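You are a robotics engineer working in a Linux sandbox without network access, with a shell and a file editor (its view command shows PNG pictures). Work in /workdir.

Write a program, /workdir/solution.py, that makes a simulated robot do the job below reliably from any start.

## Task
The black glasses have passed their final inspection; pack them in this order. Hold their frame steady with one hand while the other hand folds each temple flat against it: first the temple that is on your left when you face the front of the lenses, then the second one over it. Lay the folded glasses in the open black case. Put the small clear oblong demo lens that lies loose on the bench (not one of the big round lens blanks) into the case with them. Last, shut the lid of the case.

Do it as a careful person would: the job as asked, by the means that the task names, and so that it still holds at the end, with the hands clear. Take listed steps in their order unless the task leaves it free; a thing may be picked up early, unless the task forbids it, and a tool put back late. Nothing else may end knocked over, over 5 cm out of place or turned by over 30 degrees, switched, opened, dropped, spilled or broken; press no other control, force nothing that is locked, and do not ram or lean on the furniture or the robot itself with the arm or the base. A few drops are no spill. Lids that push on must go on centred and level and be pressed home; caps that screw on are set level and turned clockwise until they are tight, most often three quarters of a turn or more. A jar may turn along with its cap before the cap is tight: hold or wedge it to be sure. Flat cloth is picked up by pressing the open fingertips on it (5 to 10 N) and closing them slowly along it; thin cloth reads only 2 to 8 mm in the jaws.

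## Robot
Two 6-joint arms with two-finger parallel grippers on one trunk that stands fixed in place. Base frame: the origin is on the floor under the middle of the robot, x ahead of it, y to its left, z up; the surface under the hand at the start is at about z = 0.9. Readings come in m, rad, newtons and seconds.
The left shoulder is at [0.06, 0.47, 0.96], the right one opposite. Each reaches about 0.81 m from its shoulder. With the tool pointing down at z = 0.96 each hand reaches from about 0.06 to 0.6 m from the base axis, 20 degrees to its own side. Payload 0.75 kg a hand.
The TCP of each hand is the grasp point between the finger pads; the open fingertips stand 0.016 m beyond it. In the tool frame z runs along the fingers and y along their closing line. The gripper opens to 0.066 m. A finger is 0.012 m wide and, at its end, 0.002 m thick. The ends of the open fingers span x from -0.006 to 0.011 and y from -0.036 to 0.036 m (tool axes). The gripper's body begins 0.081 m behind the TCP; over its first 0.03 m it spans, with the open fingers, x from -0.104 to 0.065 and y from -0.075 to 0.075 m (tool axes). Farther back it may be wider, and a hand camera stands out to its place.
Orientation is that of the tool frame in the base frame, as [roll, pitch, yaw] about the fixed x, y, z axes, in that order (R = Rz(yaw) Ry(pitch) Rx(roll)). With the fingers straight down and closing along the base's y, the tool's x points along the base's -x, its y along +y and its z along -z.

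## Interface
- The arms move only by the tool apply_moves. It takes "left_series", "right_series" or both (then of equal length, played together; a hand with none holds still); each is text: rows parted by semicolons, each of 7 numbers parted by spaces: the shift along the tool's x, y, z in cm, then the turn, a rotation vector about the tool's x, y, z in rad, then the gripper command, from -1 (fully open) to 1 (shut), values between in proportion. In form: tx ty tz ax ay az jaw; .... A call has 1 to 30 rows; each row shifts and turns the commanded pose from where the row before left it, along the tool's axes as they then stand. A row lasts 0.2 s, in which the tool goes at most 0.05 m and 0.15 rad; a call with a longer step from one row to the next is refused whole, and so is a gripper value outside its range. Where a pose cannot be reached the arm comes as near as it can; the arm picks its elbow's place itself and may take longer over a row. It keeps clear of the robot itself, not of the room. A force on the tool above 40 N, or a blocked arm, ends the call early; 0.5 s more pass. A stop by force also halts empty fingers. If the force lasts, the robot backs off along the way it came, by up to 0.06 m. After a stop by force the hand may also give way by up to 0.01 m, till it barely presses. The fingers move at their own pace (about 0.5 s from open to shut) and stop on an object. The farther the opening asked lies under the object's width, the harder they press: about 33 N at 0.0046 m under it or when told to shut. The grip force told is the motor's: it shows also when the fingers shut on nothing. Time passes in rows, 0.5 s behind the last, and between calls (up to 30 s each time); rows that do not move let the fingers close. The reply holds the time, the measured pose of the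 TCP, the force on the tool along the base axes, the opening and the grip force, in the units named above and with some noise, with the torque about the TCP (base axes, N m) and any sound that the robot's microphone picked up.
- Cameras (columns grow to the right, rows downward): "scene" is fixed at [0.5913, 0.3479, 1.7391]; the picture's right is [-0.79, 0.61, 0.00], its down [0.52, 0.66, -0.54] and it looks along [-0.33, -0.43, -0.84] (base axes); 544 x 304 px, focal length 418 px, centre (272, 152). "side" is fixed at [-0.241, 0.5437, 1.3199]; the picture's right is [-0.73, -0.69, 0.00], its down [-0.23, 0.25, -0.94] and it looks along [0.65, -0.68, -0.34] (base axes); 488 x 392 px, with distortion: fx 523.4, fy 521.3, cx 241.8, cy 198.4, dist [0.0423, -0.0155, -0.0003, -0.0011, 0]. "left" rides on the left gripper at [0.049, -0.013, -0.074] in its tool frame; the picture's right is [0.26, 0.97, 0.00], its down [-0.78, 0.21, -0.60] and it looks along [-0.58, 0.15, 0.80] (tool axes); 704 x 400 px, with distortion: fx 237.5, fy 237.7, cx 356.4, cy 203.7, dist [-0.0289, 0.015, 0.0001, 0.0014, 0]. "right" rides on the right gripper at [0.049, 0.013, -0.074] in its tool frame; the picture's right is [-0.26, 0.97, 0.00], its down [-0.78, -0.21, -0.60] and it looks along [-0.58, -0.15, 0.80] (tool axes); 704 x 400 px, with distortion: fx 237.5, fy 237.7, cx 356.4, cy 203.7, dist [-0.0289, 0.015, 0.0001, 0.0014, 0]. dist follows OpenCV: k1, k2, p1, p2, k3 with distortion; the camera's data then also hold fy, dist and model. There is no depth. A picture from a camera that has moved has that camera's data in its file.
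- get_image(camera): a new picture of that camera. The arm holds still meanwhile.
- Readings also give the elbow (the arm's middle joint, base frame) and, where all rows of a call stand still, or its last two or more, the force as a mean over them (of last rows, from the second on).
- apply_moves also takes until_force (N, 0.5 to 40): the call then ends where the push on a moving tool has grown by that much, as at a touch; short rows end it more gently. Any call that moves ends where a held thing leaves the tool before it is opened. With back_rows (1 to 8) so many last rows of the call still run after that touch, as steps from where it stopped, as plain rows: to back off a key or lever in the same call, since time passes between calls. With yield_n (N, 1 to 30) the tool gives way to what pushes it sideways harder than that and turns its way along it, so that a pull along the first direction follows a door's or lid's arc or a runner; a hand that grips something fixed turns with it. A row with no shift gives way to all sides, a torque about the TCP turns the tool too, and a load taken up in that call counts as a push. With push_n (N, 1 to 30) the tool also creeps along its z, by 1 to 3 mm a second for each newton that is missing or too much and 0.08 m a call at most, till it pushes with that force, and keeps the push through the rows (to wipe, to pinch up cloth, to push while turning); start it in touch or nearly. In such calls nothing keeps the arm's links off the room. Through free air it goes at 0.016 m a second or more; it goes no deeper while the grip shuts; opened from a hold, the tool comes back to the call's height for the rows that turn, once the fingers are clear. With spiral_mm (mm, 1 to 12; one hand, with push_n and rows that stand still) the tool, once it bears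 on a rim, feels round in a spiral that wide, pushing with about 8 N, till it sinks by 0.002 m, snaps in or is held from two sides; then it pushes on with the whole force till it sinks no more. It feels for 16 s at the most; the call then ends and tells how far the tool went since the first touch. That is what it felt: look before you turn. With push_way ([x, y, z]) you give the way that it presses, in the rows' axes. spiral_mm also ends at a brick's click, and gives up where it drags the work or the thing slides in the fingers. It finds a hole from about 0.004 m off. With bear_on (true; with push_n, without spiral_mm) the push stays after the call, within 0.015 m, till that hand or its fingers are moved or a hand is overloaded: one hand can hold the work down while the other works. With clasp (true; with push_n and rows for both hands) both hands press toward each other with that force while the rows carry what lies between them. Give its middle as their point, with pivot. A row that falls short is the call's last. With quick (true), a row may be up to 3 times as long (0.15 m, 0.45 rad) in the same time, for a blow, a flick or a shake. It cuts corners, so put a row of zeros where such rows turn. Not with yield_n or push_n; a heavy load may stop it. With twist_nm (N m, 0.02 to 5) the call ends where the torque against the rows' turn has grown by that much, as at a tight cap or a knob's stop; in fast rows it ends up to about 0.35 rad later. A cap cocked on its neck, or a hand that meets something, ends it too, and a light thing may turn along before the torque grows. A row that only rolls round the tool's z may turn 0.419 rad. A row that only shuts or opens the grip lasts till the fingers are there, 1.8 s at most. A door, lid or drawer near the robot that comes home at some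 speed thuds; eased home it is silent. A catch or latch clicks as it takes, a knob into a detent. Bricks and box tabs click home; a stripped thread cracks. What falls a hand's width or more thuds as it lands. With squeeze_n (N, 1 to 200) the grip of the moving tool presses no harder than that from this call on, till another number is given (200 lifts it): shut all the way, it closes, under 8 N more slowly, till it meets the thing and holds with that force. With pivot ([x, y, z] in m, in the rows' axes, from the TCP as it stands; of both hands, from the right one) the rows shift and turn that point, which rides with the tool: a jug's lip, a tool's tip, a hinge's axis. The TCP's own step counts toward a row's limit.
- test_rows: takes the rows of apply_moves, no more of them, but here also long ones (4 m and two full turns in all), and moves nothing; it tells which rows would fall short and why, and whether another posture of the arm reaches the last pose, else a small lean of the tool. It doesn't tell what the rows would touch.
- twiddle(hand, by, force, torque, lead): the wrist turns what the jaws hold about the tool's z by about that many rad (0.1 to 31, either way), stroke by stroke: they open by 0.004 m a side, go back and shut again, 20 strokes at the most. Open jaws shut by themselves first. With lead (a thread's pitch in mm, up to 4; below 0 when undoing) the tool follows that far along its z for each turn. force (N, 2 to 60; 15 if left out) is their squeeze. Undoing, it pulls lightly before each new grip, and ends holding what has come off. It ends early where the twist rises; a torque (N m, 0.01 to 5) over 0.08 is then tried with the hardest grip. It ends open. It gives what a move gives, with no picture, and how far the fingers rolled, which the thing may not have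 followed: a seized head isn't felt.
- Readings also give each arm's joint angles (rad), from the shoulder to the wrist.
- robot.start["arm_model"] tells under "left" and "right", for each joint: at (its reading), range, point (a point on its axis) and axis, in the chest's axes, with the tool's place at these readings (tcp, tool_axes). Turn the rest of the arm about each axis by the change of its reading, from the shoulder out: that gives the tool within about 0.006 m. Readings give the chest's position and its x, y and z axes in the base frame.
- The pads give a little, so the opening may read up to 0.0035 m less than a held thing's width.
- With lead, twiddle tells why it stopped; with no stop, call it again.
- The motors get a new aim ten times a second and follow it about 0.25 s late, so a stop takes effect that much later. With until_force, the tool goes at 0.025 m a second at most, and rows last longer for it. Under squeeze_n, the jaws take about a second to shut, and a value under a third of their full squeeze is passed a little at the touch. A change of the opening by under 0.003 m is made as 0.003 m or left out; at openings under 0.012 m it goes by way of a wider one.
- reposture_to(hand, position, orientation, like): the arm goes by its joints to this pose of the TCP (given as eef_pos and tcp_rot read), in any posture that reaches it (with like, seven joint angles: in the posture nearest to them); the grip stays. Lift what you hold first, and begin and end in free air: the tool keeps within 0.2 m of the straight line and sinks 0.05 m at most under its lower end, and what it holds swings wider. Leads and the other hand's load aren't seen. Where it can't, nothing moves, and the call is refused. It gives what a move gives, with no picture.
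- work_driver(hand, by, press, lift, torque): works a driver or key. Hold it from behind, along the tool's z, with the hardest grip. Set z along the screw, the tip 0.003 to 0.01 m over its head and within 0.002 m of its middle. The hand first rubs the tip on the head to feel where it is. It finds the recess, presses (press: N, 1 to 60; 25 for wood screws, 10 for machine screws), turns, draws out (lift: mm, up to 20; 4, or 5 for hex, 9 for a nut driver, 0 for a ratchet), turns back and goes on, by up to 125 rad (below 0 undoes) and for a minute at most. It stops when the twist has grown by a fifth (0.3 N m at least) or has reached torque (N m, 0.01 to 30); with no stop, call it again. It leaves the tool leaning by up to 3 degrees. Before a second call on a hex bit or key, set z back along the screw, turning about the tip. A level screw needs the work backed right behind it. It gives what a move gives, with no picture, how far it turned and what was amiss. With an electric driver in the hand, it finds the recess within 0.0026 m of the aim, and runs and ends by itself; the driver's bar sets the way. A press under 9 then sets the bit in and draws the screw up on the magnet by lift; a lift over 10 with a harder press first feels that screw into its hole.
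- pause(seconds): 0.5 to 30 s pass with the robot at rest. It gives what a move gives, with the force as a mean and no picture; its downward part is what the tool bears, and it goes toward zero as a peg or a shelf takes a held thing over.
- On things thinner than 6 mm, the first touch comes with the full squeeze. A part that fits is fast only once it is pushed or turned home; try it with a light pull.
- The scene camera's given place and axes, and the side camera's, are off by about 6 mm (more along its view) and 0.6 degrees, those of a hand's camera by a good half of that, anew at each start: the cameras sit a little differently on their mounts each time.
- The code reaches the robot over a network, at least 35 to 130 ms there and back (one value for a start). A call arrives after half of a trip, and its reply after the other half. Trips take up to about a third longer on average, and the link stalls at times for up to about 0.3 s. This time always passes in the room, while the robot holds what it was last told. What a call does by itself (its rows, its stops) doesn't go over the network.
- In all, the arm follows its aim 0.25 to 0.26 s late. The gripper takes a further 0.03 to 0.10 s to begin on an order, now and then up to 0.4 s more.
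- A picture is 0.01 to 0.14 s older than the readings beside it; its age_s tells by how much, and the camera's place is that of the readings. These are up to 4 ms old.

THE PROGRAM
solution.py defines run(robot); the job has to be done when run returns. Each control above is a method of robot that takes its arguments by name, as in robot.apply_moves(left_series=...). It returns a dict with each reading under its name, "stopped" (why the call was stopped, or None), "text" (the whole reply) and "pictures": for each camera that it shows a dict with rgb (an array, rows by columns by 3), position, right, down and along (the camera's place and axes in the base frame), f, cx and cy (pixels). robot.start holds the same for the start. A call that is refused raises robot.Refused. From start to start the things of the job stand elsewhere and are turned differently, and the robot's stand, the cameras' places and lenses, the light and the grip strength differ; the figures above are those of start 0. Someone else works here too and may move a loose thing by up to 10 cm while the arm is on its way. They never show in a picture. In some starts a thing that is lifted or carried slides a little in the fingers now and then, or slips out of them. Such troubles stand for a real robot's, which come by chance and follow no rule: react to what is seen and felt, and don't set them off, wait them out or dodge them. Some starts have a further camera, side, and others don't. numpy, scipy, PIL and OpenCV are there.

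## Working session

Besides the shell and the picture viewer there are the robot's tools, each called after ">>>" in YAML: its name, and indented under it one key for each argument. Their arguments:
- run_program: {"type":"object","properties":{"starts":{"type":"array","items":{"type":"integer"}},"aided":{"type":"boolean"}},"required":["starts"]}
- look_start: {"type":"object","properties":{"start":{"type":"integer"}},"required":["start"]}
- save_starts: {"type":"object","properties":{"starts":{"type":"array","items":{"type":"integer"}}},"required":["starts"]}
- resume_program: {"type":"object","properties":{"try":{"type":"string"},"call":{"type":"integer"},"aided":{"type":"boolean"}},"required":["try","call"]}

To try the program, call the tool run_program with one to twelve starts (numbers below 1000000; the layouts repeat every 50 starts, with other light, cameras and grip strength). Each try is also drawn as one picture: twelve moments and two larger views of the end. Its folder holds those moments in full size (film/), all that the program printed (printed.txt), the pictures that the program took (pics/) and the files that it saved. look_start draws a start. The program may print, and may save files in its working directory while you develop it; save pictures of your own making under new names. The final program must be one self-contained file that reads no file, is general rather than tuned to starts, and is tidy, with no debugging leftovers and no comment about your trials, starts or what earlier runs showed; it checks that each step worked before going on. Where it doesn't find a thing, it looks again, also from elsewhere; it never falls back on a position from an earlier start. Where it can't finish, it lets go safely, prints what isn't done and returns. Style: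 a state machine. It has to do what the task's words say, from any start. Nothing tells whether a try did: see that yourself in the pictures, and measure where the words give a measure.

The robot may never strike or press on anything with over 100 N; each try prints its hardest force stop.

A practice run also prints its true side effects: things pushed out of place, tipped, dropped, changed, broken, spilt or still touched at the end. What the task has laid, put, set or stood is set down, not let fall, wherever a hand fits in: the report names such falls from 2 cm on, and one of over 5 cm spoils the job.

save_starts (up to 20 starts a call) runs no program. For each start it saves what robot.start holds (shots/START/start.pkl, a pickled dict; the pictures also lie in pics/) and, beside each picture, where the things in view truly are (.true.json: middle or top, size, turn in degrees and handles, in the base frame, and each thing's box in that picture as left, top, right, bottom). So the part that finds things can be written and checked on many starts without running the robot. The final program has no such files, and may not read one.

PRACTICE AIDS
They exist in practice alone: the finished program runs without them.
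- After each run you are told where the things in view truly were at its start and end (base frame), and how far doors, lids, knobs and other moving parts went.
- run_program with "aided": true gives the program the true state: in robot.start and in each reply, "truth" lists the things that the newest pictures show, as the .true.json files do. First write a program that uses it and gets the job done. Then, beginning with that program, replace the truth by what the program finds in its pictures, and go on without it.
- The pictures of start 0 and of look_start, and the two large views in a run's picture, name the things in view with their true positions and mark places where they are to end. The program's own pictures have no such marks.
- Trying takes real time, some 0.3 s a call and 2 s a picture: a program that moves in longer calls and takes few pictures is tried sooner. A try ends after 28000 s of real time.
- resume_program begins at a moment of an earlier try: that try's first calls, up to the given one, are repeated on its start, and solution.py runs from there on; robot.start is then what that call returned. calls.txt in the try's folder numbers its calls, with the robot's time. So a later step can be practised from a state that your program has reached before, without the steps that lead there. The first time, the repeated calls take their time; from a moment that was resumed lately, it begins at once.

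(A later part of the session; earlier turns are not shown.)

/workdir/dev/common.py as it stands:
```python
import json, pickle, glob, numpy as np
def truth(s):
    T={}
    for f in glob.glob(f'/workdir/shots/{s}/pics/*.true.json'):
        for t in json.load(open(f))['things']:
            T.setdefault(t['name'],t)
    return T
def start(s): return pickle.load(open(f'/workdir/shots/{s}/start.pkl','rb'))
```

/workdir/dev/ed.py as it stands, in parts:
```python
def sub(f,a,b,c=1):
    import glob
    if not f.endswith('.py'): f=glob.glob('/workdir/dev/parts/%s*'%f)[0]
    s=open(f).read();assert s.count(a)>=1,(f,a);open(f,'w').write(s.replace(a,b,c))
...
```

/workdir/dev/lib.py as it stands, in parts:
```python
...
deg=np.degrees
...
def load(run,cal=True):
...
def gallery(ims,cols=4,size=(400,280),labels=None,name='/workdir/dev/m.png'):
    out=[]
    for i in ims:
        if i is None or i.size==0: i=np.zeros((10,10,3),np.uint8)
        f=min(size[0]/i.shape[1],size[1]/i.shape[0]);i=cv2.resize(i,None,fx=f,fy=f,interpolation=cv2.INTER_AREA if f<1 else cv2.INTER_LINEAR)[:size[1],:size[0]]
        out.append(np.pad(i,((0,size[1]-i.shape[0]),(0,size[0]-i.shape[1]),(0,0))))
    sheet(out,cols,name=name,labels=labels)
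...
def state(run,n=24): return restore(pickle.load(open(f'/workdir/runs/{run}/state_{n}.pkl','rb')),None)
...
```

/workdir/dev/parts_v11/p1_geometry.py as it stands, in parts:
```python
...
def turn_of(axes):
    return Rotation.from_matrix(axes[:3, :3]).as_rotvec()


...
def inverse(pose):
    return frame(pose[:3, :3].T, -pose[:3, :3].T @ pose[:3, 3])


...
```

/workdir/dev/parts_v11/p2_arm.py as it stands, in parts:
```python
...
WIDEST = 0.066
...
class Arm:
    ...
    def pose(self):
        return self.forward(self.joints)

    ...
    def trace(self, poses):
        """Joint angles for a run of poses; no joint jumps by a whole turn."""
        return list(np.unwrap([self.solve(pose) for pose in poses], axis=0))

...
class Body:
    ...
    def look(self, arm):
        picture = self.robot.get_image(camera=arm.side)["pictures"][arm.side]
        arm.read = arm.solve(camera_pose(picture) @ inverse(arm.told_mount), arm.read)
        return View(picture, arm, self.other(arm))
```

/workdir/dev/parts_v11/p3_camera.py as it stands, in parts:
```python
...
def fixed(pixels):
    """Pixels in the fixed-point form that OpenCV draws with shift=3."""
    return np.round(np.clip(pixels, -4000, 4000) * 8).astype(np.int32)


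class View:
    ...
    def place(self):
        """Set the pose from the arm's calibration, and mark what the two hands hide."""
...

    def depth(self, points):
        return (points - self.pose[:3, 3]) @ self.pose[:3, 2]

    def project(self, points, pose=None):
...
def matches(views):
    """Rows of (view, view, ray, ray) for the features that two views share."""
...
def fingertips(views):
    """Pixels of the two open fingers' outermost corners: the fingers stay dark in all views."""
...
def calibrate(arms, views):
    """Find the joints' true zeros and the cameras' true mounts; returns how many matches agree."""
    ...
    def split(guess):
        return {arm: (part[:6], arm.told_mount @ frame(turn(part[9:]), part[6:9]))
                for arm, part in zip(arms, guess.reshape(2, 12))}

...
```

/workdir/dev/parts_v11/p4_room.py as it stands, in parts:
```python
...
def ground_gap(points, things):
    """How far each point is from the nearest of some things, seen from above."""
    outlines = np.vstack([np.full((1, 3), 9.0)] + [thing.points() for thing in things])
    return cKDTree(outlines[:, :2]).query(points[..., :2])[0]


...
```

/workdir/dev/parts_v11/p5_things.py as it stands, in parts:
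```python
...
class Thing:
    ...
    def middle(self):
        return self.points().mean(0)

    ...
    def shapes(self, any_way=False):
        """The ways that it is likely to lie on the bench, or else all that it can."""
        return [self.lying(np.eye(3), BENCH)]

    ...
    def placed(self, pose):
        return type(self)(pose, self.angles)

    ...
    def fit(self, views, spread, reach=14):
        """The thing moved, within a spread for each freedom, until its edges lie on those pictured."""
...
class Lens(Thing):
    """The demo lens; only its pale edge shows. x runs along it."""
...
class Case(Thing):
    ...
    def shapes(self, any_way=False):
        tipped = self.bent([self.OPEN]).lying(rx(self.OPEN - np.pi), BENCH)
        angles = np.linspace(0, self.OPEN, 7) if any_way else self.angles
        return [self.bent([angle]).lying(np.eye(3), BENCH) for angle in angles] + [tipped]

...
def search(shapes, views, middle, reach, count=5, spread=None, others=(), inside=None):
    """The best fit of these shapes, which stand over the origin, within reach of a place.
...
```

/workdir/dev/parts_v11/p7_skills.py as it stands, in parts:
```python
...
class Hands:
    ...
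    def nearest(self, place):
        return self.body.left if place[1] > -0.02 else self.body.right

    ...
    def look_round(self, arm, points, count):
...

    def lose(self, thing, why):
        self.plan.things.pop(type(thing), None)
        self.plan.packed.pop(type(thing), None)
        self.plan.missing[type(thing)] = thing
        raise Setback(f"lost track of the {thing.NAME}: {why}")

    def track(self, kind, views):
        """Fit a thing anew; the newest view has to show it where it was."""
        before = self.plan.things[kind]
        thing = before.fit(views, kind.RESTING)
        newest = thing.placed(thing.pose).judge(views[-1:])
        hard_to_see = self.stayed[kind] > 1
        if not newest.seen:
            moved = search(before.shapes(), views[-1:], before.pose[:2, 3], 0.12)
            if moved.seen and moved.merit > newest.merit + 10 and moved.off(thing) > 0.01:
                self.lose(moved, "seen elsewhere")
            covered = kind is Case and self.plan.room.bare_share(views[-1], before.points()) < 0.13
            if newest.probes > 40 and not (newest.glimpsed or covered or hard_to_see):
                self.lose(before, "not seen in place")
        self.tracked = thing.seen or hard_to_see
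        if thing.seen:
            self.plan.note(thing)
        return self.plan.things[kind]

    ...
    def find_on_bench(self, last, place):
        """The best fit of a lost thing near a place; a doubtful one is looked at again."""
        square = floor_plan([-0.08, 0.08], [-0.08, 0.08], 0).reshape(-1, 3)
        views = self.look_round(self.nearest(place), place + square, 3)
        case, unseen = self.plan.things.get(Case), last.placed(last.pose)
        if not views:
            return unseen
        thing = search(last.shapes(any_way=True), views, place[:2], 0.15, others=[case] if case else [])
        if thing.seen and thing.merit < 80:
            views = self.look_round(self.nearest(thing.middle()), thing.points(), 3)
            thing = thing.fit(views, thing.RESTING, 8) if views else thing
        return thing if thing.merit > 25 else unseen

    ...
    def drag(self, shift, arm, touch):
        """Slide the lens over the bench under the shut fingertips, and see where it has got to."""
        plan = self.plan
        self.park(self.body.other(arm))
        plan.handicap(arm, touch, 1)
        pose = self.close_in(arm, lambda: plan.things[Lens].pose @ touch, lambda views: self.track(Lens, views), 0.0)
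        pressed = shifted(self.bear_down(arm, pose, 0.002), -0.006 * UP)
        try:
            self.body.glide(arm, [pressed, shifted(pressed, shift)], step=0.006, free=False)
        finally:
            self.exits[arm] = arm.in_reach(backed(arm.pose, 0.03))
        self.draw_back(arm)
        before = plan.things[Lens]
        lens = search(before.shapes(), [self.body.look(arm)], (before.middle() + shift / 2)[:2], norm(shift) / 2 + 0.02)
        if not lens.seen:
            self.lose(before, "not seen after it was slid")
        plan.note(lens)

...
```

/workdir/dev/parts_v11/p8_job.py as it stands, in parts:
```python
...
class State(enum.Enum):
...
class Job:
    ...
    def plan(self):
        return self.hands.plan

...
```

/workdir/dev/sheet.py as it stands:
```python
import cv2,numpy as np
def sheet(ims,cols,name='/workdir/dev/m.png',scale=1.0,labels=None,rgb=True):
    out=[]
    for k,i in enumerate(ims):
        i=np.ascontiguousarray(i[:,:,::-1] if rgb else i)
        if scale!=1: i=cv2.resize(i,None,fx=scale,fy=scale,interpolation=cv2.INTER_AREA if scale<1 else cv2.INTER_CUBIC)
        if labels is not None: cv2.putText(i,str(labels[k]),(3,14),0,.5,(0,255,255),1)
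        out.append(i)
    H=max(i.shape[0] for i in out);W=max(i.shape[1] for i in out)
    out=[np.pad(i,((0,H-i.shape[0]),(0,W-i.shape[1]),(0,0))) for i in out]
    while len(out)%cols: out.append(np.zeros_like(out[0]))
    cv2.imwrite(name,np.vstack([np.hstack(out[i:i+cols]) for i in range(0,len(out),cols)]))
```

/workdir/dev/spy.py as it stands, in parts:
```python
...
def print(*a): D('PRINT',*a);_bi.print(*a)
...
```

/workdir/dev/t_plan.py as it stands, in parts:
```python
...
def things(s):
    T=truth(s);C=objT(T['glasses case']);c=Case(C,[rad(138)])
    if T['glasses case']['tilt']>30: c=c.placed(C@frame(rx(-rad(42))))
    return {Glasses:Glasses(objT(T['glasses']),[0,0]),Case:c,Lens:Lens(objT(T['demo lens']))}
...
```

```bash
cd /workdir/dev; cat > t_mask.py <<'EOF'
from lib import *
import sys
def without(self, solids):
    twin, covered = copy.copy(self), np.zeros(self.hidden.shape, np.uint8)
    for points in solids:
        pixels = self.project(points[self.depth(points) > 0.02])
        if len(pixels) > 2:
            cv2.fillConvexPoly(covered, cv2.convexHull(fixed(pixels)), 1, shift=3)
    twin.hidden, twin.layers = self.hidden | (cv2.dilate(covered, np.ones((5, 5), np.uint8)) > 0), {}
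    return twin
run=sys.argv[1]
L,b,V=load(run)
tr=open(f'/workdir/runs/{run}/trace.txt').read().split('\n')
marks=[(int(l.split()[0]),l.split()[2]) for l in tr if len(l.split())>3 and l.split()[2] in State.__members__]
for (n,s),(m,_) in zip(marks,marks[1:]+[(9999,'')]):
    if s not in('RECOVER','CHECK_CASE'): continue
    try: job=state(run,n)
    except Exception as e: continue
    if Case not in job.plan.things: continue
    if s=='RECOVER' and Lens not in job.plan.missing: continue
    case=job.plan.things[Case];W=[v for v in V if n<v.n<=m]
    l=Lens(np.eye(4))
    for i in range(0,min(len(W)-2,12),3):
        vs=W[i:i+3]
        a=search(l.shapes(),vs,case.pose[:2,3],.15,others=[case])
        c=search(l.shapes(),[without(v,np.split(case.points(),2)) for v in vs],case.pose[:2,3],.15)
        T=vs[-1].truth.get('demo lens')
        f=lambda t:'%.2f/%3d m%4.0f %s gap %3.0f err %s'%(t.support,t.probes,t.merit,'SEEN' if t.seen and t.merit>25 else '    ',1e3*ground_gap(t.points(),[case]).min(),'%3.0f'%(1e3*norm(t.middle()-T['centre'])) if T else '  ?')
        print(run,s[:3],vs[0].n,'|',f(a),'|',f(c),'| d %.0f'%(1e3*norm(a.middle()-c.middle())),flush=True)
EOF
nproc; ls ../runs | grep -E "^051|^050|^04[6-9]" | xargs -P 8 -n1 timeout 550 python3 t_mask.py > o_mask.txt 2>&1; sort o_mask.txt | cut -c1-150
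```

```text
2
                                                               ~~~~^^^^^^^^^^^^^^^^^^
                                                               ~~~~^^^^^^^^^^^^^^^^^^
                                                               ~~~~^^^^^^^^^^^^^^^^^^
                                                               ~~~~^^^^^^^^^^^^^^^^^^
          ~~~~^^^^^
          ~~~~^^^^^
          ~~~~^^^^^
          ~~~~^^^^^
    L,b,V=load(run)
    L,b,V=load(run)
    L,b,V=load(run)
    L,b,V=load(run)
    L=pickle.load(open(f'/workdir/runs/{run}/log.pkl','rb'));b=Body(Fake(L['start']));V=[]
    L=pickle.load(open(f'/workdir/runs/{run}/log.pkl','rb'));b=Body(Fake(L['start']));V=[]
    L=pickle.load(open(f'/workdir/runs/{run}/log.pkl','rb'));b=Body(Fake(L['start']));V=[]
    L=pickle.load(open(f'/workdir/runs/{run}/log.pkl','rb'));b=Body(Fake(L['start']));V=[]
  File "/workdir/dev/lib.py", line 12, in load
  File "/workdir/dev/lib.py", line 12, in load
  File "/workdir/dev/lib.py", line 12, in load
  File "/workdir/dev/lib.py", line 12, in load
  File "/workdir/dev/t_mask.py", line 12, in <module>
  File "/workdir/dev/t_mask.py", line 12, in <module>
  File "/workdir/dev/t_mask.py", line 12, in <module>
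  File "/workdir/dev/t_mask.py", line 12, in <module>
  File "parts", line 163, in __init__
  File "parts", line 163, in __init__
  File "parts", line 163, in __init__
  File "parts", line 163, in __init__
  File "parts", line 304, in __init__
  File "parts", line 304, in __init__
  File "parts", line 304, in __init__
  File "parts", line 304, in __init__
046_start1191 CHE 136 | 0.19/160 m  -1      gap  27 err 300 | 0.17/ 50 m  -1      gap  67 err 245 | d 69
046_start1191 CHE 204 | 0.20/240 m  -0      gap   0 err   9 | 0.16/ 80 m  -3      gap  83 err 189 | d 184
046_start1191 REC 171 | 0.72/240 m 124 SEEN gap  21 err   4 | 0.72/240 m 124 SEEN gap  21 err   4 | d 0
051_start3002 CHE 90 | 0.20/240 m  -0      gap   1 err 330 | 0.32/160 m  19      gap  50 err 287 | d 113
051_start3002 REC 172 | 0.26/214 m  13      gap   0 err 112 | 0.72/ 96 m  50 SEEN gap   0 err   2 | d 111
051_start3002 REC 178 | 0.22/240 m   4      gap   1 err 126 | 0.22/ 80 m   1      gap  46 err 175 | d 110
051_start3002 REC 184 | 0.22/ 80 m   1      gap  96 err 233 | 0.90/182 m 127 SEEN gap   1 err   1 | d 233
051_start3002 REC 190 | 0.26/198 m  11      gap  89 err 226 | 0.84/ 36 m  23      gap   1 err   1 | d 226
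051_start3007 CHE 211 | 0.28/240 m  20      gap   1 err  15 | 0.40/ 34 m   7      gap   1 err  90 | d 87
051_start3007 CHE 78 | 0.20/240 m  -0      gap   1 err 460 | 0.23/126 m   4      gap  23 err 510 | d 91
051_start3007 REC 128 | 0.73/240 m 127 SEEN gap  52 err   3 | 0.73/240 m 127 SEEN gap  52 err   3 | d 0
051_start3007 REC 174 | 0.81/240 m 147 SEEN gap   3 err   6 | 0.82/236 m 147 SEEN gap   3 err   6 | d 0
051_start3012 CHE 229 | 0.26/240 m  15      gap   0 err  18 | 0.23/222 m   6      gap  35 err 141 | d 153
051_start3012 CHE 81 | 0.22/126 m   3      gap   1 err 233 | 0.23/ 74 m   2      gap   8 err 319 | d 107
051_start3012 REC 117 | 0.18/160 m  -3      gap   1 err 297 | 0.19/206 m  -3      gap   8 err 223 | d 136
051_start3012 REC 124 | 0.25/ 80 m   4      gap   0 err 279 | 0.16/ 32 m  -1      gap 100 err 264 | d 178
051_start3012 REC 169 | 0.75/240 m 132 SEEN gap   1 err   1 | 0.84/206 m 133 SEEN gap   1 err   1 | d 0
051_start3012 REC 201 | 0.66/240 m 111 SEEN gap  40 err   2 | 0.66/240 m 111 SEEN gap  40 err   2 | d 0
051_start3019 CHE 200 | 0.22/240 m   5      gap   1 err  18 | 0.21/ 32 m   0      gap   0 err  51 | d 67
051_start3019 CHE 79 | 0.25/240 m  12      gap   1 err 392 | 0.09/160 m -17      gap  46 err 412 | d 164
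051_start3019 REC 162 | 0.77/240 m 136 SEEN gap   1 err   3 | 0.79/214 m 126 SEEN gap   0 err   3 | d 0
051_start3025 CHE 229 | 0.26/240 m  15      gap   1 err  14 | 0.20/184 m  -1      gap  76 err 202 | d 191
051_start3025 CHE 82 | 0.24/240 m  10      gap   3 err 499 | 0.17/ 68 m  -2      gap   1 err 507 | d 139
051_start3025 REC 152 | 0.25/ 62 m   3      gap   3 err 120 | 0.62/ 80 m  34 SEEN gap   1 err   5 | d 116
051_start3025 REC 158 | 0.17/240 m  -8      gap   1 err 114 | 0.71/ 34 m  17      gap   1 err   6 | d 109
051_start3025 REC 164 | 0.57/240 m  88 SEEN gap   1 err   4 | 0.86/154 m 102 SEEN gap   1 err   4 | d 0
051_start3025 REC 202 | 0.58/240 m  91 SEEN gap  44 err   4 | 0.60/240 m  95 SEEN gap  44 err   4 | d 0
051_start3031 CHE 233 | 0.58/240 m  91 SEEN gap   1 err   2 | 0.15/146 m  -7      gap   1 err 112 | d 110
051_start3031 CHE 84 | 0.14/188 m -10      gap  28 err 307 | 0.41/ 42 m   9      gap   1 err 419 | d 121
051_start3031 REC 115 | 0.00/  0 m  -0      gap  34 err 437 | 0.00/  0 m  -0      gap  70 err 406 | d 251
051_start3031 REC 182 | 0.34/240 m  33      gap   1 err   5 | 0.52/108 m  35 SEEN gap   1 err   6 | d 1
051_start3031 REC 188 | 0.31/174 m  18      gap   1 err   6 | 0.64/ 48 m  21      gap   1 err   6 | d 1
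051_start3031 REC 194 | 0.67/240 m 113 SEEN gap   1 err   4 | 0.71/204 m 103 SEEN gap   1 err   4 | d 0
051_start3031 REC 96 | 0.00/  0 m  -0      gap  34 err 437 | 0.00/  0 m  -0      gap  70 err 406 | d 251
051_start3044 CHE 217 | 0.51/240 m  74 SEEN gap   1 err   5 | 0.21/ 68 m   1      gap   1 err  88 | d 91
051_start3044 CHE 83 | 0.24/240 m  10      gap   1 err 402 | 0.34/ 36 m   5      gap   1 err 441 | d 40
051_start3044 REC 102 | 0.23/ 80 m   3      gap   1 err 351 | 0.26/ 80 m   5      gap   3 err 293 | d 81
051_start3044 REC 108 | 0.23/240 m   8      gap   0 err 280 | 0.25/202 m  10      gap  23 err 440 | d 169
051_start3044 REC 178 | 0.69/240 m 117 SEEN gap   1 err   5 | 0.88/174 m 119 SEEN gap   1 err   5 | d 0
051_start3044 REC 95 | 0.30/ 80 m   8      gap   0 err 419 | 0.44/ 40 m  10      gap   6 err 289 | d 203
051_start3048 CHE 271 | 0.46/240 m  63 SEEN gap   1 err   3 | 0.23/ 80 m   2      gap  91 err 194 | d 193
051_start3048 CHE 99 | 0.18/128 m  -2      gap   2 err 367 | 0.26/148 m   8      gap  83 err 391 | d 186
051_start3048 REC 113 | 0.31/ 80 m   9      gap  14 err 648 | 0.21/ 80 m   1      gap   1 err 666 | d 163
051_start3048 REC 189 | 0.20/166 m  -1      gap   2 err 106 | 0.65/170 m  77 SEEN gap   0 err   5 | d 108
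051_start3048 REC 195 | 0.16/240 m -11      gap   0 err  76 | 0.65/116 m  52 SEEN gap   0 err   3 | d 79
051_start3048 REC 201 | 0.28/134 m  11      gap   4 err  91 | 0.75/104 m  57 SEEN gap   1 err   5 | d 94
051_start3048 REC 207 | 0.11/138 m -12      gap   9 err 128 | 0.55/ 94 m  33 SEEN gap   0 err   3 | d 130
KeyError: 'left'
KeyError: 'left'
KeyError: 'right'
KeyError: 'right'
Traceback (most recent call last):
Traceback (most recent call last):
Traceback (most recent call last):
Traceback (most recent call last):
```

```bash
cd /workdir/dev; cat ed.py; cat > e_mask.py <<'EOF'
from ed import *
sub('p3_camera.py','''    def depth(self, points):
''','''    def without(self, solids):
        """The same view, with what some convex solids cover marked as hidden."""
        twin, covered = copy.copy(self), np.zeros(self.hidden.shape, np.uint8)
        for points in solids:
            pixels = self.project(points[self.depth(points) > 0.02])
            if len(pixels) > 2:
                cv2.fillConvexPoly(covered, cv2.convexHull(fixed(pixels)), 1, shift=3)
        twin.hidden, twin.layers = self.hidden | (cv2.dilate(covered, np.ones((5, 5), np.uint8)) > 0), {}
        return twin

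    def depth(self, points):
''')
sub('p7_skills.py','''    def lose(self, thing, why):
''','''    def past_case(self, kind, views):
        """The views in which to look for a thing on the bench: the case may hide a part of the flat lens."""
        case = self.plan.things.get(Case)
        return [view.without(np.split(case.points(), 2)) for view in views] if case and kind is Lens else views

    def lose(self, thing, why):
''')
sub('p7_skills.py','''        before = self.plan.things[kind]
        thing = before.fit(views, kind.RESTING)
''','''        before, views = self.plan.things[kind], self.past_case(kind, views)
        thing = before.fit(views, kind.RESTING)
''')
sub('p7_skills.py','''        views = self.look_round(self.nearest(place), place + square, 3)
        case, unseen = self.plan.things.get(Case), last.placed(last.pose)
        if not views:
            return unseen
        thing = search(last.shapes(any_way=True), views, place[:2], 0.15, others=[case] if case else [])
        if thing.seen and thing.merit < 80:
            views = self.look_round(self.nearest(thing.middle()), thing.points(), 3)
            thing = thing.fit(views, thing.RESTING, 8) if views else thing
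''','''        kind, case, unseen = type(last), self.plan.things.get(Case), last.placed(last.pose)
        views = self.past_case(kind, self.look_round(self.nearest(place), place + square, 3))
        if not views:
            return unseen
        others = [case] if case and kind is Glasses else []
        thing = search(last.shapes(any_way=True), views, place[:2], 0.15, others=others)
        if thing.seen and thing.merit < 80:
            more = self.past_case(kind, self.look_round(self.nearest(thing.middle()), thing.points(), 3))
            thing = thing.fit(views + more, thing.RESTING, 8)
''')
sub('p7_skills.py','''        before = plan.things[Lens]
        lens = search(before.shapes(), [self.body.look(arm)], (before.middle() + shift / 2)[:2], norm(shift) / 2 + 0.02)
''','''        before, views = plan.things[Lens], self.past_case(Lens, [self.body.look(arm)])
        lens = search(before.shapes(), views, (before.middle() + shift / 2)[:2], norm(shift) / 2 + 0.02)
''')
EOF
PYTHONPATH=. python3 e_mask.py; diff -r parts parts_v11 | head -80; cat x_hem.py
```

```text
def sub(f,a,b,c=1):
    import glob
    if not f.endswith('.py'): f=glob.glob('/workdir/dev/parts/%s*'%f)[0]
    s=open(f).read();assert s.count(a)>=1,(f,a);open(f,'w').write(s.replace(a,b,c))
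def cut(f,a,z,b):
    """replace from a up to (not including) z"""
    import glob
    f=glob.glob('/workdir/dev/parts/%s*'%f)[0];s=open(f).read();i=s.index(a);j=s.index(z,i+1) if z else len(s);open(f,'w').write(s[:i]+b+s[j:])

_stow=Job.stow_lens;_DONE=[]
def _hem(job):
    if _DONE: return _stow(job)
    _DONE.append(1);h=job.hands;plan=h.plan;arm=job.errand.arm;c=plan.things[Case];load=plan.held[arm]
    rng=np.random.default_rng(int(abs(c.pose[0,3])*1e6)%9973);held=dict(plan.held)
    for _ in range(3000):
        p=np.array([rng.uniform(-.12,.12),rng.uniform(-.07,.12),0]);w=carry(c.pose,p)
        l=Lens(frame(rz(rng.uniform(0,6.28)),[w[0],w[1],.9025]));q=carry(inverse(c.pose),l.points());rim=(Case.RIM*[.98,.95]).astype(np.float32)
        if max(cv2.pointPolygonTest(rim,(float(x),float(y)),True) for x,y,_ in q)>0 or plan.case_gap(l)>.004 or not plan.room.bears(l.points()): continue
        plan.held={};d=plan.drag(l);plan.held=held
        if d is None or norm(d[0])>.1: continue
        spot=l.placed(shifted(l.pose,d[0]))
        if plan.space(arm,WIDEST,[spot],other=plan.aside(arm)).along(plan.way_in(arm,spot.pose@inverse(load.pose)))>0.002: break
    else: D('HEM none');return _stow(job)
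    D('HEM target',(p*1e3).round(),'yaw %.0f'%np.degrees(wrap(heading(l.pose)-heading(c.pose))))
    h.set_down(arm,spot);h.drag(l.middle()*[1,1,0]-plan.things[Lens].middle()*[1,1,0],d[1],d[2]);plan.attempts.clear()
    h.lose(plan.things[Lens],'HEM done')
Job.stow_lens=_hem
Job.raise_lid=lambda j:State.FINISHTraceback (most recent call last):
  File "/workdir/dev/e_mask.py", line 2, in <module>
    sub('p3_camera.py','''    def depth(self, points):
    ~~~^^^^^^^^^^^^^^^^^^^^^^^^^^^^^^^^^^^^^^^^^^^^^^^
    ''','''    def without(self, solids):
    ^^^^^^^^^^^^^^^^^^^^^^^^^^^^^^^^^^^^^
    ...<9 lines>...
        def depth(self, points):
        ^^^^^^^^^^^^^^^^^^^^^^^^
    ''')
    ^^^^
  File "/workdir/dev/ed.py", line 4, in sub
    s=open(f).read();assert s.count(a)>=1,(f,a);open(f,'w').write(s.replace(a,b,c))
      ~~~~^^^
FileNotFoundError: [Errno 2] No such file or directory: 'p3_camera.py'
```

```bash
cd /workdir/dev; sed -i "s/'p3_camera.py'/'p3'/; s/'p7_skills.py'/'p7'/" e_mask.py; PYTHONPATH=. python3 e_mask.py; diff -r parts parts_v11 | grep -c '^[<>]'; ./mk.sh; cat x_hem.py >> ../solution.py; python3 -m py_compile ../solution.py; awk 'length>120' parts/p*
```

```text
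32
```

>>> run_program:
  starts: [3002,3048,3025,3031,3105,3116]
  aided: true

```text
start 3002: the program ran to its end; ended at 341 s after 203 calls; force stops 0; side effects: none; picture: runs/052_start3002/film.png
truly, at the start (base frame, m): glasses middle [0.389, -0.043, 0.918], turned 88.0 degrees; left temple middle [0.315, -0.111, 0.907], turned to 0.0 degrees (shut 0.0, open 89.0); right temple middle [0.32, 0.029, 0.907], turned to 0.0 degrees (shut 0.0, open 89.0); black glasses case top [0.454, 0.134, 0.903], turned 48.0 degrees; demo lens middle [0.346, -0.166, 0.902], turned 147.0 degrees; glasses case middle [0.453, 0.135, 0.915], turned 48.0 degrees; black case lid middle [0.396, 0.185, 0.946], turned to 138.0 degrees (shut 0.0, open 138.0); spray button middle [0.57, 0.114, 0.982], slid to -0.0 (shut 0.0, open 0.005); lens spray middle [0.57, 0.114, 0.938], turned -90.0 degrees; lens envelope middle [0.547, -0.07, 0.9], turned -92.0 degrees; lens envelope middle [0.548, 0.022, 0.9], turned -92.0 degrees; lid middle [0.656, 0.05, 1.037], turned -82.0 degrees; precision screwdriver middle [0.609, 0.072, 0.904], turned -29.0 degrees; rinse bottle middle [0.656, 0.05, 0.97], turned -82.0 degrees
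truly, at the end (base frame, m): glasses middle [0.447, 0.137, 0.921], turned -133.0 degrees; left temple middle [0.457, 0.131, 0.91], turned to 89.0 degrees (shut 0.0, open 89.0); right temple middle [0.457, 0.125, 0.91], turned to 85.2 degrees (shut 0.0, open 89.0); black glasses case top [0.454, 0.134, 0.903], turned 48.0 degrees; demo lens middle [0.463, 0.123, 0.913], turned -133.0 degrees; glasses case middle [0.453, 0.135, 0.915], turned 48.0 degrees; black case lid middle [0.396, 0.185, 0.946], turned to 138.0 degrees (shut 0.0, open 138.0); lens cloth middle [0.362, -0.575, 0.901], its own corners [[0.35, -0.501, 0.903], [0.298, -0.615, 0.902], [0.373, -0.647, 0.903], [0.422, -0.534, 0.9]], 97% lying open; order card middle [0.541, -0.467, 1.148], turned -89.0 degrees; used lens block middle [0.434, -0.605, 0.904], turned -90.0 degrees; paper towel middle [0.467, 0.64, 0.902], its own corners [[0.383, 0.753, 0.904], [0.374, 0.535, 0.901], [0.551, 0.527, 0.9], [0.56, 0.746, 0.9]], 100% lying open; spray button middle [0.57, 0.114, 0.982], slid to -0.0 (shut 0.0, open 0.005); lens spray middle [0.57, 0.114, 0.938], turned -90.0 degrees
truly, parts that move: left temple turns from 0 (shut) to 89 (open) degrees: 0 at the start, 0 to 89 on the way, 89 at the end; right temple turns from 0 (shut) to 89 (open) degrees: 0 at the start, 0 to 85.2 on the way, 85.2 at the end; black case lid turns from 0 (shut) to 138 (open) degrees: 138 at the start, 138 to 138 on the way, 138 at the end; spray button slides from 0 (shut) to 5 (open) mm: -0 at the start, -0 to -0 on the way, -0 at the end; pliers handle turns from 0 (shut) to 30 (open) degrees: 0 at the start, 0 to 0 on the way, 0 at the end
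STOW_LENS: lost track of the demo lens: HEM done
Not done: shutting the lid.

start 3048: the program ran to its end; ended at 639 s after 365 calls; force stops 0; side effects: none; picture: runs/052_start3048/film.png
truly, at the start (base frame, m): glasses middle [0.456, -0.087, 0.918], turned -81.0 degrees; left temple middle [0.516, -0.007, 0.907], turned to 0.0 degrees (shut 0.0, open 89.0); right temple middle [0.537, -0.146, 0.907], turned to 0.0 degrees (shut 0.0, open 89.0); black glasses case top [0.611, 0.233, 0.903], turned 92.0 degrees; demo lens middle [0.501, -0.25, 0.902], turned -40.0 degrees; glasses case middle [0.609, 0.233, 0.915], turned 92.0 degrees; black case lid middle [0.534, 0.23, 0.946], turned to 138.0 degrees (shut 0.0, open 138.0)
truly, at the end (base frame, m): glasses middle [0.456, -0.087, 0.918], turned -81.0 degrees; left temple middle [0.516, -0.007, 0.907], turned to 0.0 degrees (shut 0.0, open 89.0); right temple middle [0.537, -0.146, 0.907], turned to 0.0 degrees (shut 0.0, open 89.0); black glasses case top [0.611, 0.233, 0.903], turned 92.0 degrees; demo lens middle [0.501, -0.25, 0.902], turned -40.0 degrees; glasses case middle [0.609, 0.233, 0.915], turned 92.0 degrees; black case lid middle [0.534, 0.23, 0.946], turned to 138.0 degrees (shut 0.0, open 138.0); lens cloth middle [0.512, -0.625, 0.901], its own corners [[0.5, -0.551, 0.903], [0.448, -0.665, 0.902], [0.523, -0.697, 0.903], [0.572, -0.584, 0.9]], 97% lying open
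truly, parts that move: left temple turns from 0 (shut) to 89 (open) degrees: 0 at the start, 0 to 0 on the way, 0 at the end; right temple turns from 0 (shut) to 89 (open) degrees: 0 at the start, 0 to 0 on the way, 0 at the end; black case lid turns from 0 (shut) to 138 (open) degrees: 138 at the start, 138 to 138 on the way, 138 at the end; spray button slides from 0 (shut) to 5 (open) mm: -0 at the start, -0 to -0 on the way, -0 at the end; edger window slides from 0 (shut) to 200 (open) mm: -0 at the start, -0 to -0 on the way, -0 at the end; pliers handle turns from 0 (shut) to 30 (open) degrees: 0 at the start, 0 to 0 on the way, 0 at the end
RECOVER: the demo lens cannot be found
RECOVER: the demo lens cannot be found
RECOVER: the demo lens cannot be found
RECOVER: the demo lens cannot be found
Not done: folding and packing the glasses, packing the demo lens, shutting the lid.

start 3025: the program ran to its end; ended at 363 s after 212 calls; force stops 0; side effects: none; picture: runs/052_start3025/film.png
truly, at the start (base frame, m): glasses middle [0.317, -0.029, 0.918], turned -123.0 degrees; left temple middle [0.415, -0.01, 0.907], turned to 0.0 degrees (shut 0.0, open 89.0); right temple middle [0.338, -0.127, 0.907], turned to 0.0 degrees (shut 0.0, open 89.0); black glasses case top [0.442, 0.23, 0.903], turned 153.0 degrees; demo lens middle [0.363, -0.247, 0.902], turned 89.0 degrees; glasses case middle [0.441, 0.229, 0.915], turned 153.0 degrees; black case lid middle [0.406, 0.161, 0.946], turned to 138.0 degrees (shut 0.0, open 138.0); spray button middle [0.57, 0.064, 0.982], slid to -0.0 (shut 0.0, open 0.005); lens envelope middle [0.547, -0.12, 0.9], turned -91.0 degrees; lens spray middle [0.57, 0.064, 0.938], turned -90.0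 degrees; lens envelope middle [0.548, -0.028, 0.9], turned -92.0 degrees; lid middle [0.656, 0.0, 1.037], turned -82.0 degrees; precision screwdriver middle [0.609, 0.022, 0.904], turned -29.0 degrees
truly, at the end (base frame, m): glasses middle [0.449, 0.239, 0.921], turned 153.0 degrees; left temple middle [0.446, 0.229, 0.91], turned to 89.0 degrees (shut 0.0, open 89.0); right temple middle [0.44, 0.227, 0.91], turned to 85.2 degrees (shut 0.0, open 89.0); black glasses case top [0.442, 0.23, 0.903], turned 153.0 degrees; demo lens middle [0.437, 0.215, 0.911], turned -24.0 degrees; glasses case middle [0.441, 0.228, 0.915], turned 153.0 degrees; black case lid middle [0.407, 0.161, 0.946], turned to 138.0 degrees (shut 0.0, open 138.0); lens cloth middle [0.362, -0.625, 0.901], its own corners [[0.35, -0.551, 0.903], [0.298, -0.665, 0.902], [0.373, -0.697, 0.903], [0.423, -0.584, 0.9]], 97% lying open; order card middle [0.541, -0.517, 1.148], turned -89.0 degrees; paper towel middle [0.467, 0.591, 0.902], its own corners [[0.383, 0.703, 0.904], [0.374, 0.485, 0.901], [0.55, 0.477, 0.9], [0.56, 0.696, 0.9]], 100% lying open; used lens block middle [0.434, -0.655, 0.904], turned -90.0 degrees; lens envelope middle [0.547, -0.12, 0.9], turned -91.0 degrees
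truly, parts that move: left temple turns from 0 (shut) to 89 (open) degrees: 0 at the start, 0 to 89 on the way, 89 at the end; right temple turns from 0 (shut) to 89 (open) degrees: 0 at the start, 0 to 85.2 on the way, 85.2 at the end; black case lid turns from 0 (shut) to 138 (open) degrees: 138 at the start, 138 to 138 on the way, 138 at the end; spray button slides from 0 (shut) to 5 (open) mm: -0 at the start, -0 to -0 on the way, -0 at the end; pliers handle turns from 0 (shut) to 30 (open) degrees: 0 at the start, 0 to 0 on the way, 0 at the end; edger window slides from 0 (shut) to 200 (open) mm: -0 at the start, -0 to -0 on the way, -0 at the end
TAKE_GLASSES: a move was cut short: stopped in row 4 (left hand): the held thing left the tool; the commanded pose is now the measured one
RECOVER: lost track of the glasses: slipped out of the fingers
STOW_LENS: lost track of the demo lens: HEM done
Not done: shutting the lid.

start 3031: the program ran to its end; ended at 331 s after 197 calls; force stops 0; side effects: none; picture: runs/052_start3031/film.png
truly, at the start (base frame, m): glasses middle [0.259, -0.039, 0.918], turned -91.0 degrees; left temple middle [0.332, 0.029, 0.907], turned to 0.0 degrees (shut 0.0, open 89.0); right temple middle [0.329, -0.111, 0.907], turned to 0.0 degrees (shut 0.0, open 89.0); black glasses case top [0.316, 0.201, 0.903], turned 103.0 degrees; demo lens middle [0.299, -0.251, 0.902], turned -53.0 degrees; glasses case middle [0.314, 0.201, 0.915], turned 103.0 degrees; black case lid middle [0.241, 0.184, 0.946], turned to 138.0 degrees (shut 0.0, open 138.0); spray button middle [0.57, 0.114, 0.982], slid to -0.0 (shut 0.0, open 0.005); lens spray middle [0.57, 0.114, 0.938], turned -90.0 degrees; lens envelope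 middle [0.547, -0.07, 0.9], turned -92.0 degrees; lens envelope middle [0.548, 0.022, 0.9], turned -92.0 degrees; lid middle [0.656, 0.05, 1.037], turned -82.0 degrees; precision screwdriver middle [0.609, 0.072, 0.904], turned -29.0 degrees; rinse bottle middle [0.656, 0.05, 0.97], turned -82.0 degrees
truly, at the end (base frame, m): glasses middle [0.325, 0.199, 0.921], turned 101.0 degrees; left temple middle [0.315, 0.195, 0.91], turned to 89.0 degrees (shut 0.0, open 89.0); right temple middle [0.31, 0.198, 0.91], turned to 85.1 degrees (shut 0.0, open 89.0); black glasses case top [0.316, 0.201, 0.903], turned 103.0 degrees; demo lens middle [0.298, 0.196, 0.911], turned 104.0 degrees; glasses case middle [0.314, 0.201, 0.915], turned 103.0 degrees; black case lid middle [0.241, 0.184, 0.946], turned to 138.0 degrees (shut 0.0, open 138.0); lens cloth middle [0.362, -0.575, 0.901], its own corners [[0.35, -0.501, 0.903], [0.298, -0.615, 0.902], [0.373, -0.647, 0.903], [0.422, -0.534, 0.9]], 97% lying open; order card middle [0.541, -0.467, 1.148], turned -89.0 degrees; used lens block middle [0.434, -0.605, 0.904], turned -90.0 degrees; spray button middle [0.57, 0.114, 0.982], slid to -0.0 (shut 0.0, open 0.005); lens spray middle [0.57, 0.114, 0.938], turned -90.0 degrees
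truly, parts that move: left temple turns from 0 (shut) to 89 (open) degrees: 0 at the start, 0 to 89 on the way, 89 at the end; right temple turns from 0 (shut) to 89 (open) degrees: 0 at the start, 0 to 85.2 on the way, 85.1 at the end; black case lid turns from 0 (shut) to 138 (open) degrees: 138 at the start, 138 to 138 on the way, 138 at the end; spray button slides from 0 (shut) to 5 (open) mm: -0 at the start, -0 to -0 on the way, -0 at the end; pliers handle turns from 0 (shut) to 30 (open) degrees: 0 at the start, 0 to 0 on the way, 0 at the end
STOW_LENS: lost track of the demo lens: HEM done
Not done: shutting the lid.

start 3105: the program ran to its end; ended at 355 s after 199 calls; force stops 0; side effects: none; picture: runs/052_start3105/film.png
truly, at the start (base frame, m): glasses middle [0.31, -0.116, 0.918], turned -70.0 degrees; left temple middle [0.353, -0.026, 0.907], turned to 0.0 degrees (shut 0.0, open 89.0); right temple middle [0.401, -0.158, 0.907], turned to 0.0 degrees (shut 0.0, open 89.0); black glasses case top [0.408, 0.18, 0.903], turned -152.0 degrees; demo lens middle [0.355, -0.231, 0.902], turned 30.0 degrees; glasses case middle [0.409, 0.179, 0.915], turned -152.0 degrees; black case lid middle [0.445, 0.112, 0.946], turned to 138.0 degrees (shut 0.0, open 138.0); spray button middle [0.57, 0.014, 0.982], slid to -0.0 (shut 0.0, open 0.005); lens spray middle [0.57, 0.014, 0.938], turned -90.0 degrees; lens envelope middle [0.548, -0.078, 0.9], turned -92.0 degrees; lens envelope middle [0.547, -0.17, 0.9], turned -92.0 degrees; lid middle [0.656, -0.05, 1.037], turned -82.0 degrees; rinse bottle middle [0.656, -0.05, 0.97], turned -82.0 degrees; precision screwdriver middle [0.609, -0.028, 0.904], turned -29.0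 degrees
truly, at the end (base frame, m): glasses middle [0.417, 0.169, 0.921], turned 28.0 degrees; left temple middle [0.411, 0.178, 0.91], turned to 89.0 degrees (shut 0.0, open 89.0); right temple middle [0.413, 0.184, 0.91], turned to 85.2 degrees (shut 0.0, open 89.0); black glasses case top [0.408, 0.18, 0.903], turned -152.0 degrees; demo lens middle [0.403, 0.192, 0.911], turned 31.0 degrees; glasses case middle [0.409, 0.179, 0.915], turned -152.0 degrees; black case lid middle [0.445, 0.112, 0.946], turned to 138.0 degrees (shut 0.0, open 138.0); paper towel middle [0.467, 0.54, 0.902], its own corners [[0.383, 0.653, 0.904], [0.374, 0.435, 0.901], [0.551, 0.427, 0.9], [0.56, 0.646, 0.9]], 100% lying open; order card middle [0.541, -0.567, 1.148], turned -89.0 degrees; lens cloth middle [0.362, -0.675, 0.901], its own corners [[0.35, -0.601, 0.903], [0.298, -0.715, 0.902], [0.373, -0.747, 0.903], [0.422, -0.634, 0.9]], 97% lying open; lens envelope middle [0.547, -0.17, 0.9], turned -92.0 degrees; edger window middle [0.621, 0.547, 1.207], slid to -0.0 (shut 0.0, open 0.2); backing strip middle [0.634, -0.296, 0.9], turned -94.0 degrees
truly, parts that move: left temple turns from 0 (shut) to 89 (open) degrees: 0 at the start, 0 to 89 on the way, 89 at the end; right temple turns from 0 (shut) to 89 (open) degrees: 0 at the start, 0 to 85.2 on the way, 85.2 at the end; black case lid turns from 0 (shut) to 138 (open) degrees: 138 at the start, 138 to 138 on the way, 138 at the end; spray button slides from 0 (shut) to 5 (open) mm: -0 at the start, -0 to -0 on the way, -0 at the end; pliers handle turns from 0 (shut) to 30 (open) degrees: 0 at the start, 0 to 0 on the way, 0 at the end; edger window slides from 0 (shut) to 200 (open) mm: -0 at the start, -0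 to -0 on the way, -0 at the end
STOW_LENS: lost track of the demo lens: HEM done
Not done: shutting the lid.

start 3116: the program ran to its end; ended at 348 s after 212 calls; force stops 0; side effects: none; picture: runs/052_start3116/film.png
truly, at the start (base frame, m): glasses middle [0.374, -0.041, 0.918], turned -109.0 degrees; left temple middle [0.464, 0.001, 0.907], turned to 0.0 degrees (shut 0.0, open 89.0); right temple middle [0.418, -0.131, 0.907], turned to 0.0 degrees (shut 0.0, open 89.0); black glasses case top [0.507, 0.262, 0.903], turned -62.0 degrees; demo lens middle [0.451, -0.222, 0.902], turned 30.0 degrees; glasses case middle [0.508, 0.263, 0.915], turned -62.0 degrees; black case lid middle [0.575, 0.299, 0.946], turned to 138.0 degrees (shut 0.0, open 138.0); order card middle [0.591, -0.517, 1.148], turned -89.0 degrees; lens cloth middle [0.412, -0.625, 0.901], its own corners [[0.4, -0.551, 0.903], [0.348, -0.665, 0.902], [0.423, -0.697, 0.903], [0.473, -0.584, 0.9]], 97% lying open; used lens block middle [0.484, -0.655, 0.904], turned -90.0 degrees; spray button middle [0.62, 0.064, 0.982], slid to -0.0 (shut 0.0, open 0.005); lens spray middle [0.62, 0.064, 0.938], turned -90.0 degrees
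truly, at the end (base frame, m): glasses middle [0.497, 0.258, 0.921], turned -63.0 degrees; left temple middle [0.506, 0.265, 0.91], turned to 89.0 degrees (shut 0.0, open 89.0); right temple middle [0.511, 0.263, 0.91], turned to 85.2 degrees (shut 0.0, open 89.0); black glasses case top [0.507, 0.262, 0.903], turned -62.0 degrees; demo lens middle [0.52, 0.269, 0.911], turned -62.0 degrees; glasses case middle [0.508, 0.263, 0.915], turned -62.0 degrees; black case lid middle [0.575, 0.299, 0.946], turned to 138.0 degrees (shut 0.0, open 138.0); lens cloth middle [0.412, -0.625, 0.901], its own corners [[0.4, -0.551, 0.903], [0.348, -0.665, 0.902], [0.423, -0.697, 0.903], [0.473, -0.584, 0.9]], 97% lying open; order card middle [0.591, -0.517, 1.148], turned -89.0 degrees; paper towel middle [0.517, 0.591, 0.902], its own corners [[0.433, 0.703, 0.904], [0.424, 0.485, 0.901], [0.6, 0.477, 0.9], [0.61, 0.696, 0.9]], 100% lying open; used lens block middle [0.484, -0.655, 0.904], turned -90.0 degrees
truly, parts that move: left temple turns from 0 (shut) to 89 (open) degrees: 0 at the start, 0 to 89 on the way, 89 at the end; right temple turns from 0 (shut) to 89 (open) degrees: 0 at the start, 0 to 85.2 on the way, 85.2 at the end; black case lid turns from 0 (shut) to 138 (open) degrees: 138 at the start, 138 to 138 on the way, 138 at the end; spray button slides from 0 (shut) to 5 (open) mm: -0 at the start, -0 to -0 on the way, -0 at the end; pliers handle turns from 0 (shut) to 30 (open) degrees: 0 at the start, 0 to 0 on the way, 0 at the end; edger window slides from 0 (shut) to 200 (open) mm: -0 at the start, -0 to -0 on the way, -0 at the end; edger start button slides from 0 (shut) to 2 (open) mm: -0 at the start, -0 to -0 on the way, -0 at the end
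TAKE_LENS: lost track of the demo lens: seen elsewhere
STOW_LENS: lost track of the demo lens: HEM done
Not done: shutting the lid.
```

```bash
cd /workdir/runs; head -20 052_start3048/trace.txt | cut -c1-200; echo; head -14 051_start3048/trace.txt | cut -c1-200; grep -n "RECOVER\|found\|lose" 051_start3048/trace.txt | cut -c1-170
```

```text
   0    0 SURVEY cpu 1 | sses [456 -87 918] y-81.0 t0 l 0.0 r 0.0 lens [ 501 -250  902] y-40.0 t0 case [609 233 915] y92.0 t0 b 138.0
  24   21   found Glasses [461.9 -83.6 915.4] rot [ -0.6  -0.4 -80.9] ang [-0.3  0.1] sup 0.46/2354
  24   21   found Case [609.6 239.5 911.9] rot [ 0.3  0.4 92.3] ang [137.5] sup 0.38/693
  24   21   found Lens [671.3 507.4 903. ] rot [  0.2   0.4 -87. ] ang [] sup 0.27/240
  24   21   edge 0.38000000000000006
  24   21 RECOVER cpu 26 | sses [456 -87 918] y-81.0 t0 l 0.0 r 0.0 lens [ 501 -250  902] y-40.0 t0 case [609 233 915] y92.0 t0 b 138.0
  31   60   found Case [610.6 239.4 912.1] rot [-0.2  0.  92.6] ang [137.6] sup 0.62/323
 118  212 PRINT RECOVER: the demo lens cannot be found
 118  212 RECOVER cpu 34 | sses [456 -87 918] y-81.0 t0 l 0.0 r 0.0 lens [ 501 -250  902] y-40.0 t0 case [609 233 915] y92.0 t0 b 138.0
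 194  342 PRINT RECOVER: the demo lens cannot be found
 194  342 RECOVER cpu 39 | sses [456 -87 918] y-81.0 t0 l 0.0 r 0.0 lens [ 501 -250  902] y-40.0 t0 case [609 233 915] y92.0 t0 b 138.0
 276  486 PRINT RECOVER: the demo lens cannot be found
 276  486 RECOVER cpu 44 | sses [456 -87 918] y-81.0 t0 l 0.0 r 0.0 lens [ 501 -250  902] y-40.0 t0 case [609 233 915] y92.0 t0 b 138.0
 364  637 PRINT RECOVER: the demo lens cannot be found
 364  637 RECOVER cpu 49 | sses [456 -87 918] y-81.0 t0 l 0.0 r 0.0 lens [ 501 -250  902] y-40.0 t0 case [609 233 915] y92.0 t0 b 138.0
 364  637 FINISH cpu 49 | sses [456 -87 918] y-81.0 t0 l 0.0 r 0.0 lens [ 501 -250  902] y-40.0 t0 case [609 233 915] y92.0 t0 b 138.0
 365  639 PRINT Not done: folding and packing the glasses, packing the demo lens, shutting the lid.
 365  639 END real 823 s, cpu 49 s | sses [456 -87 918] y-81.0 t0 l 0.0 r 0.0 lens [ 501 -250  902] y-40.0 t0 case [609 233 915] y92.0 t0 b 138.0

   0    0 SURVEY cpu 1 | sses [456 -87 918] y-81.0 t0 l 0.0 r 0.0 lens [ 501 -250  902] y-40.0 t0 case [609 233 915] y92.0 t0 b 138.0
  24   21   found Case [607.  231.  910.1] rot [-0.6  0.4 91.1] ang [135.8] sup 0.58/620
  24   21   found Glasses [452.1 -87.8 915.4] rot [ -0.2  -0.1 -81.8] ang [-0.2  0.4] sup 0.93/2269
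  24   21   found Lens [ 495.  -250.8  900.4] rot [  0.3   0.2 -39.8] ang [] sup 0.59/450
  24   21   edge 0.37000000000000005
  24   21 TAKE_GLASSES cpu 28 | sses [456 -87 918] y-81.0 t0 l 0.0 r 0.0 lens [ 501 -250  902] y-40.0 t0 case [609 233 915] y92.0 t0 b 138.0
  24   21   errand right lean 12 Glasses [410.   40.  918.5] rot [   0.    0. -100.] ang [-0.2  0.4] sup 0.00/0
  27   58   track Glasses [451.6 -87.8 914.9] rot [ -0.2   0.2 -81.4] ang [-0.3  0.6] sup 0.68/148 newest 0.68/148
  29   59   track Glasses [451.5 -87.8 914. ] rot [ -0.3   0.6 -81.4] ang [-0.4  0.5] sup 0.68/280 newest 0.67/132
  33   64   grasp right 0.0072
  35   65   load Glasses [-28.5  -4.2  25.3] rot [-178.9   12.     5.1] ang [-0.4  0.5] sup 0.25/61 w 0.0072 err [-7. -1. -5.] tilt 0/1
  35   65 SET_DOWN cpu 31 | sses [461 -95 947] y-82.0 t0 l 0.1 r 0.1 lens [ 501 -250  902] y-40.0 t0 case [609 233 915] y92.0 t0 b 138.0
  37   68   load Glasses [-28.5  -4.2  25.3] rot [-178.9   12.     5.1] ang [-0.4  0.5] sup 0.24/61 w 0.0072 err [-6.  0. -5.] tilt 3/4
  39   69   load Glasses [-28.5  -4.2  25.3] rot [-178.9   12.     5.1] ang [-0.4  0.5] sup 0.26/61 w 0.0072 err [-6. -0. -5.] tilt 2/2
2:  24   21   found Case [607.  231.  910.1] rot [-0.6  0.4 91.1] ang [135.8] sup 0.58/620
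3:  24   21   found Glasses [452.1 -87.8 915.4] rot [ -0.2  -0.1 -81.8] ang [-0.2  0.4] sup 0.93/2269
4:  24   21   found Lens [ 495.  -250.8  900.4] rot [  0.3   0.2 -39.8] ang [] sup 0.59/450
48: 111  203   lose Lens [ 461.4 -331.9  899.9] rot [  0.2   0.1 -30. ] ang [] sup 0.89/72 seen elsewhere
50: 111  203 RECOVER cpu 47 | sses [627 232 921] y88.0 t0 l 89.0 r 85.2 lens [ 468 -332  902] y-30.0 t0 case [609 233 915] y92.0 t0 b 138.0
51: 117  210   found Lens [ 461.8 -332.3  901. ] rot [ -0.2  -0.  -30.5] ang [] sup 0.77/240
82: 187  314   lose Lens [535.8 154.4 898.9] rot [ -0.    0.1 -75.8] ang [] sup 0.51/64 HEM done
84: 187  314 RECOVER cpu 52 | sses [627 232 921] y88.0 t0 l 89.0 r 85.2 lens [539 158 902] y104.0 t0 case [609 233 915] y92.0 t0 b 138.0
86: 217  374   found Lens [537.1 157.  898. ] rot [  0.3   0.2 102.4] ang [] sup 0.67/182
```

```bash
cd /workdir/dev; cat > t_cal2.py <<'EOF'
from lib import *
for run in('051_start3048','052_start3048'):
    L,b,V=load(run);V=V[:16]
    for a in b.arms:
        d=inverse(a.told_mount)@a.mount
        print(run,a.side,deg(a.zero).round(2),(d[:3,3]*1e3).round(1),deg(turn_of(d)).round(2))
    sh=matches(V);p=sh[:,:2].astype(int)
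    M=np.zeros((16,16),int);np.add.at(M,(p[:,0],p[:,1]),1);print(len(sh))
    print('ret',calibrate(b.arms,V))
    for a in b.arms: print([(t[1]).round(1) for t in fingertips([v for v in V if v.arm is a and v.width>WIDEST-.003])])
gallery([v.rgb for v in V],4,(400,228),[str(v.n)+v.arm.side[0] for v in V])
EOF
python3 t_cal2.py
```

```text
051_start3048 left [ 0.83  0.41  0.32 -2.11  0.08  1.45] [ 4.2  0.1 -1.4] [ 0.26  0.49 -0.36]
051_start3048 right [-0.36  0.2   0.08  0.75  1.4   3.99] [ 0.1  0.4 -5.4] [-0.01 -0.15  0.51]
4073
ret 2772
[array([272.1, 138.1]), array([425.9, 177.4])]
[array([282.4, 176.9]), array([429.6, 138.6])]
052_start3048 left [-0.01  0.22  0.43 -2.08  0.12  1.49] [ 4.2  0.1 -2. ] [ 0.26  0.47 -0.31]
052_start3048 right [-0.39  0.42  0.    0.33  0.91 11.57] [-13.8  18.4 -28.2] [ 0.25  4.81 -6.84]
4076
ret 1848
[array([272.4, 138.4]), array([425.9, 177.4])]
[array([307.1, 133.1]), array([429.6, 138.6])]
```

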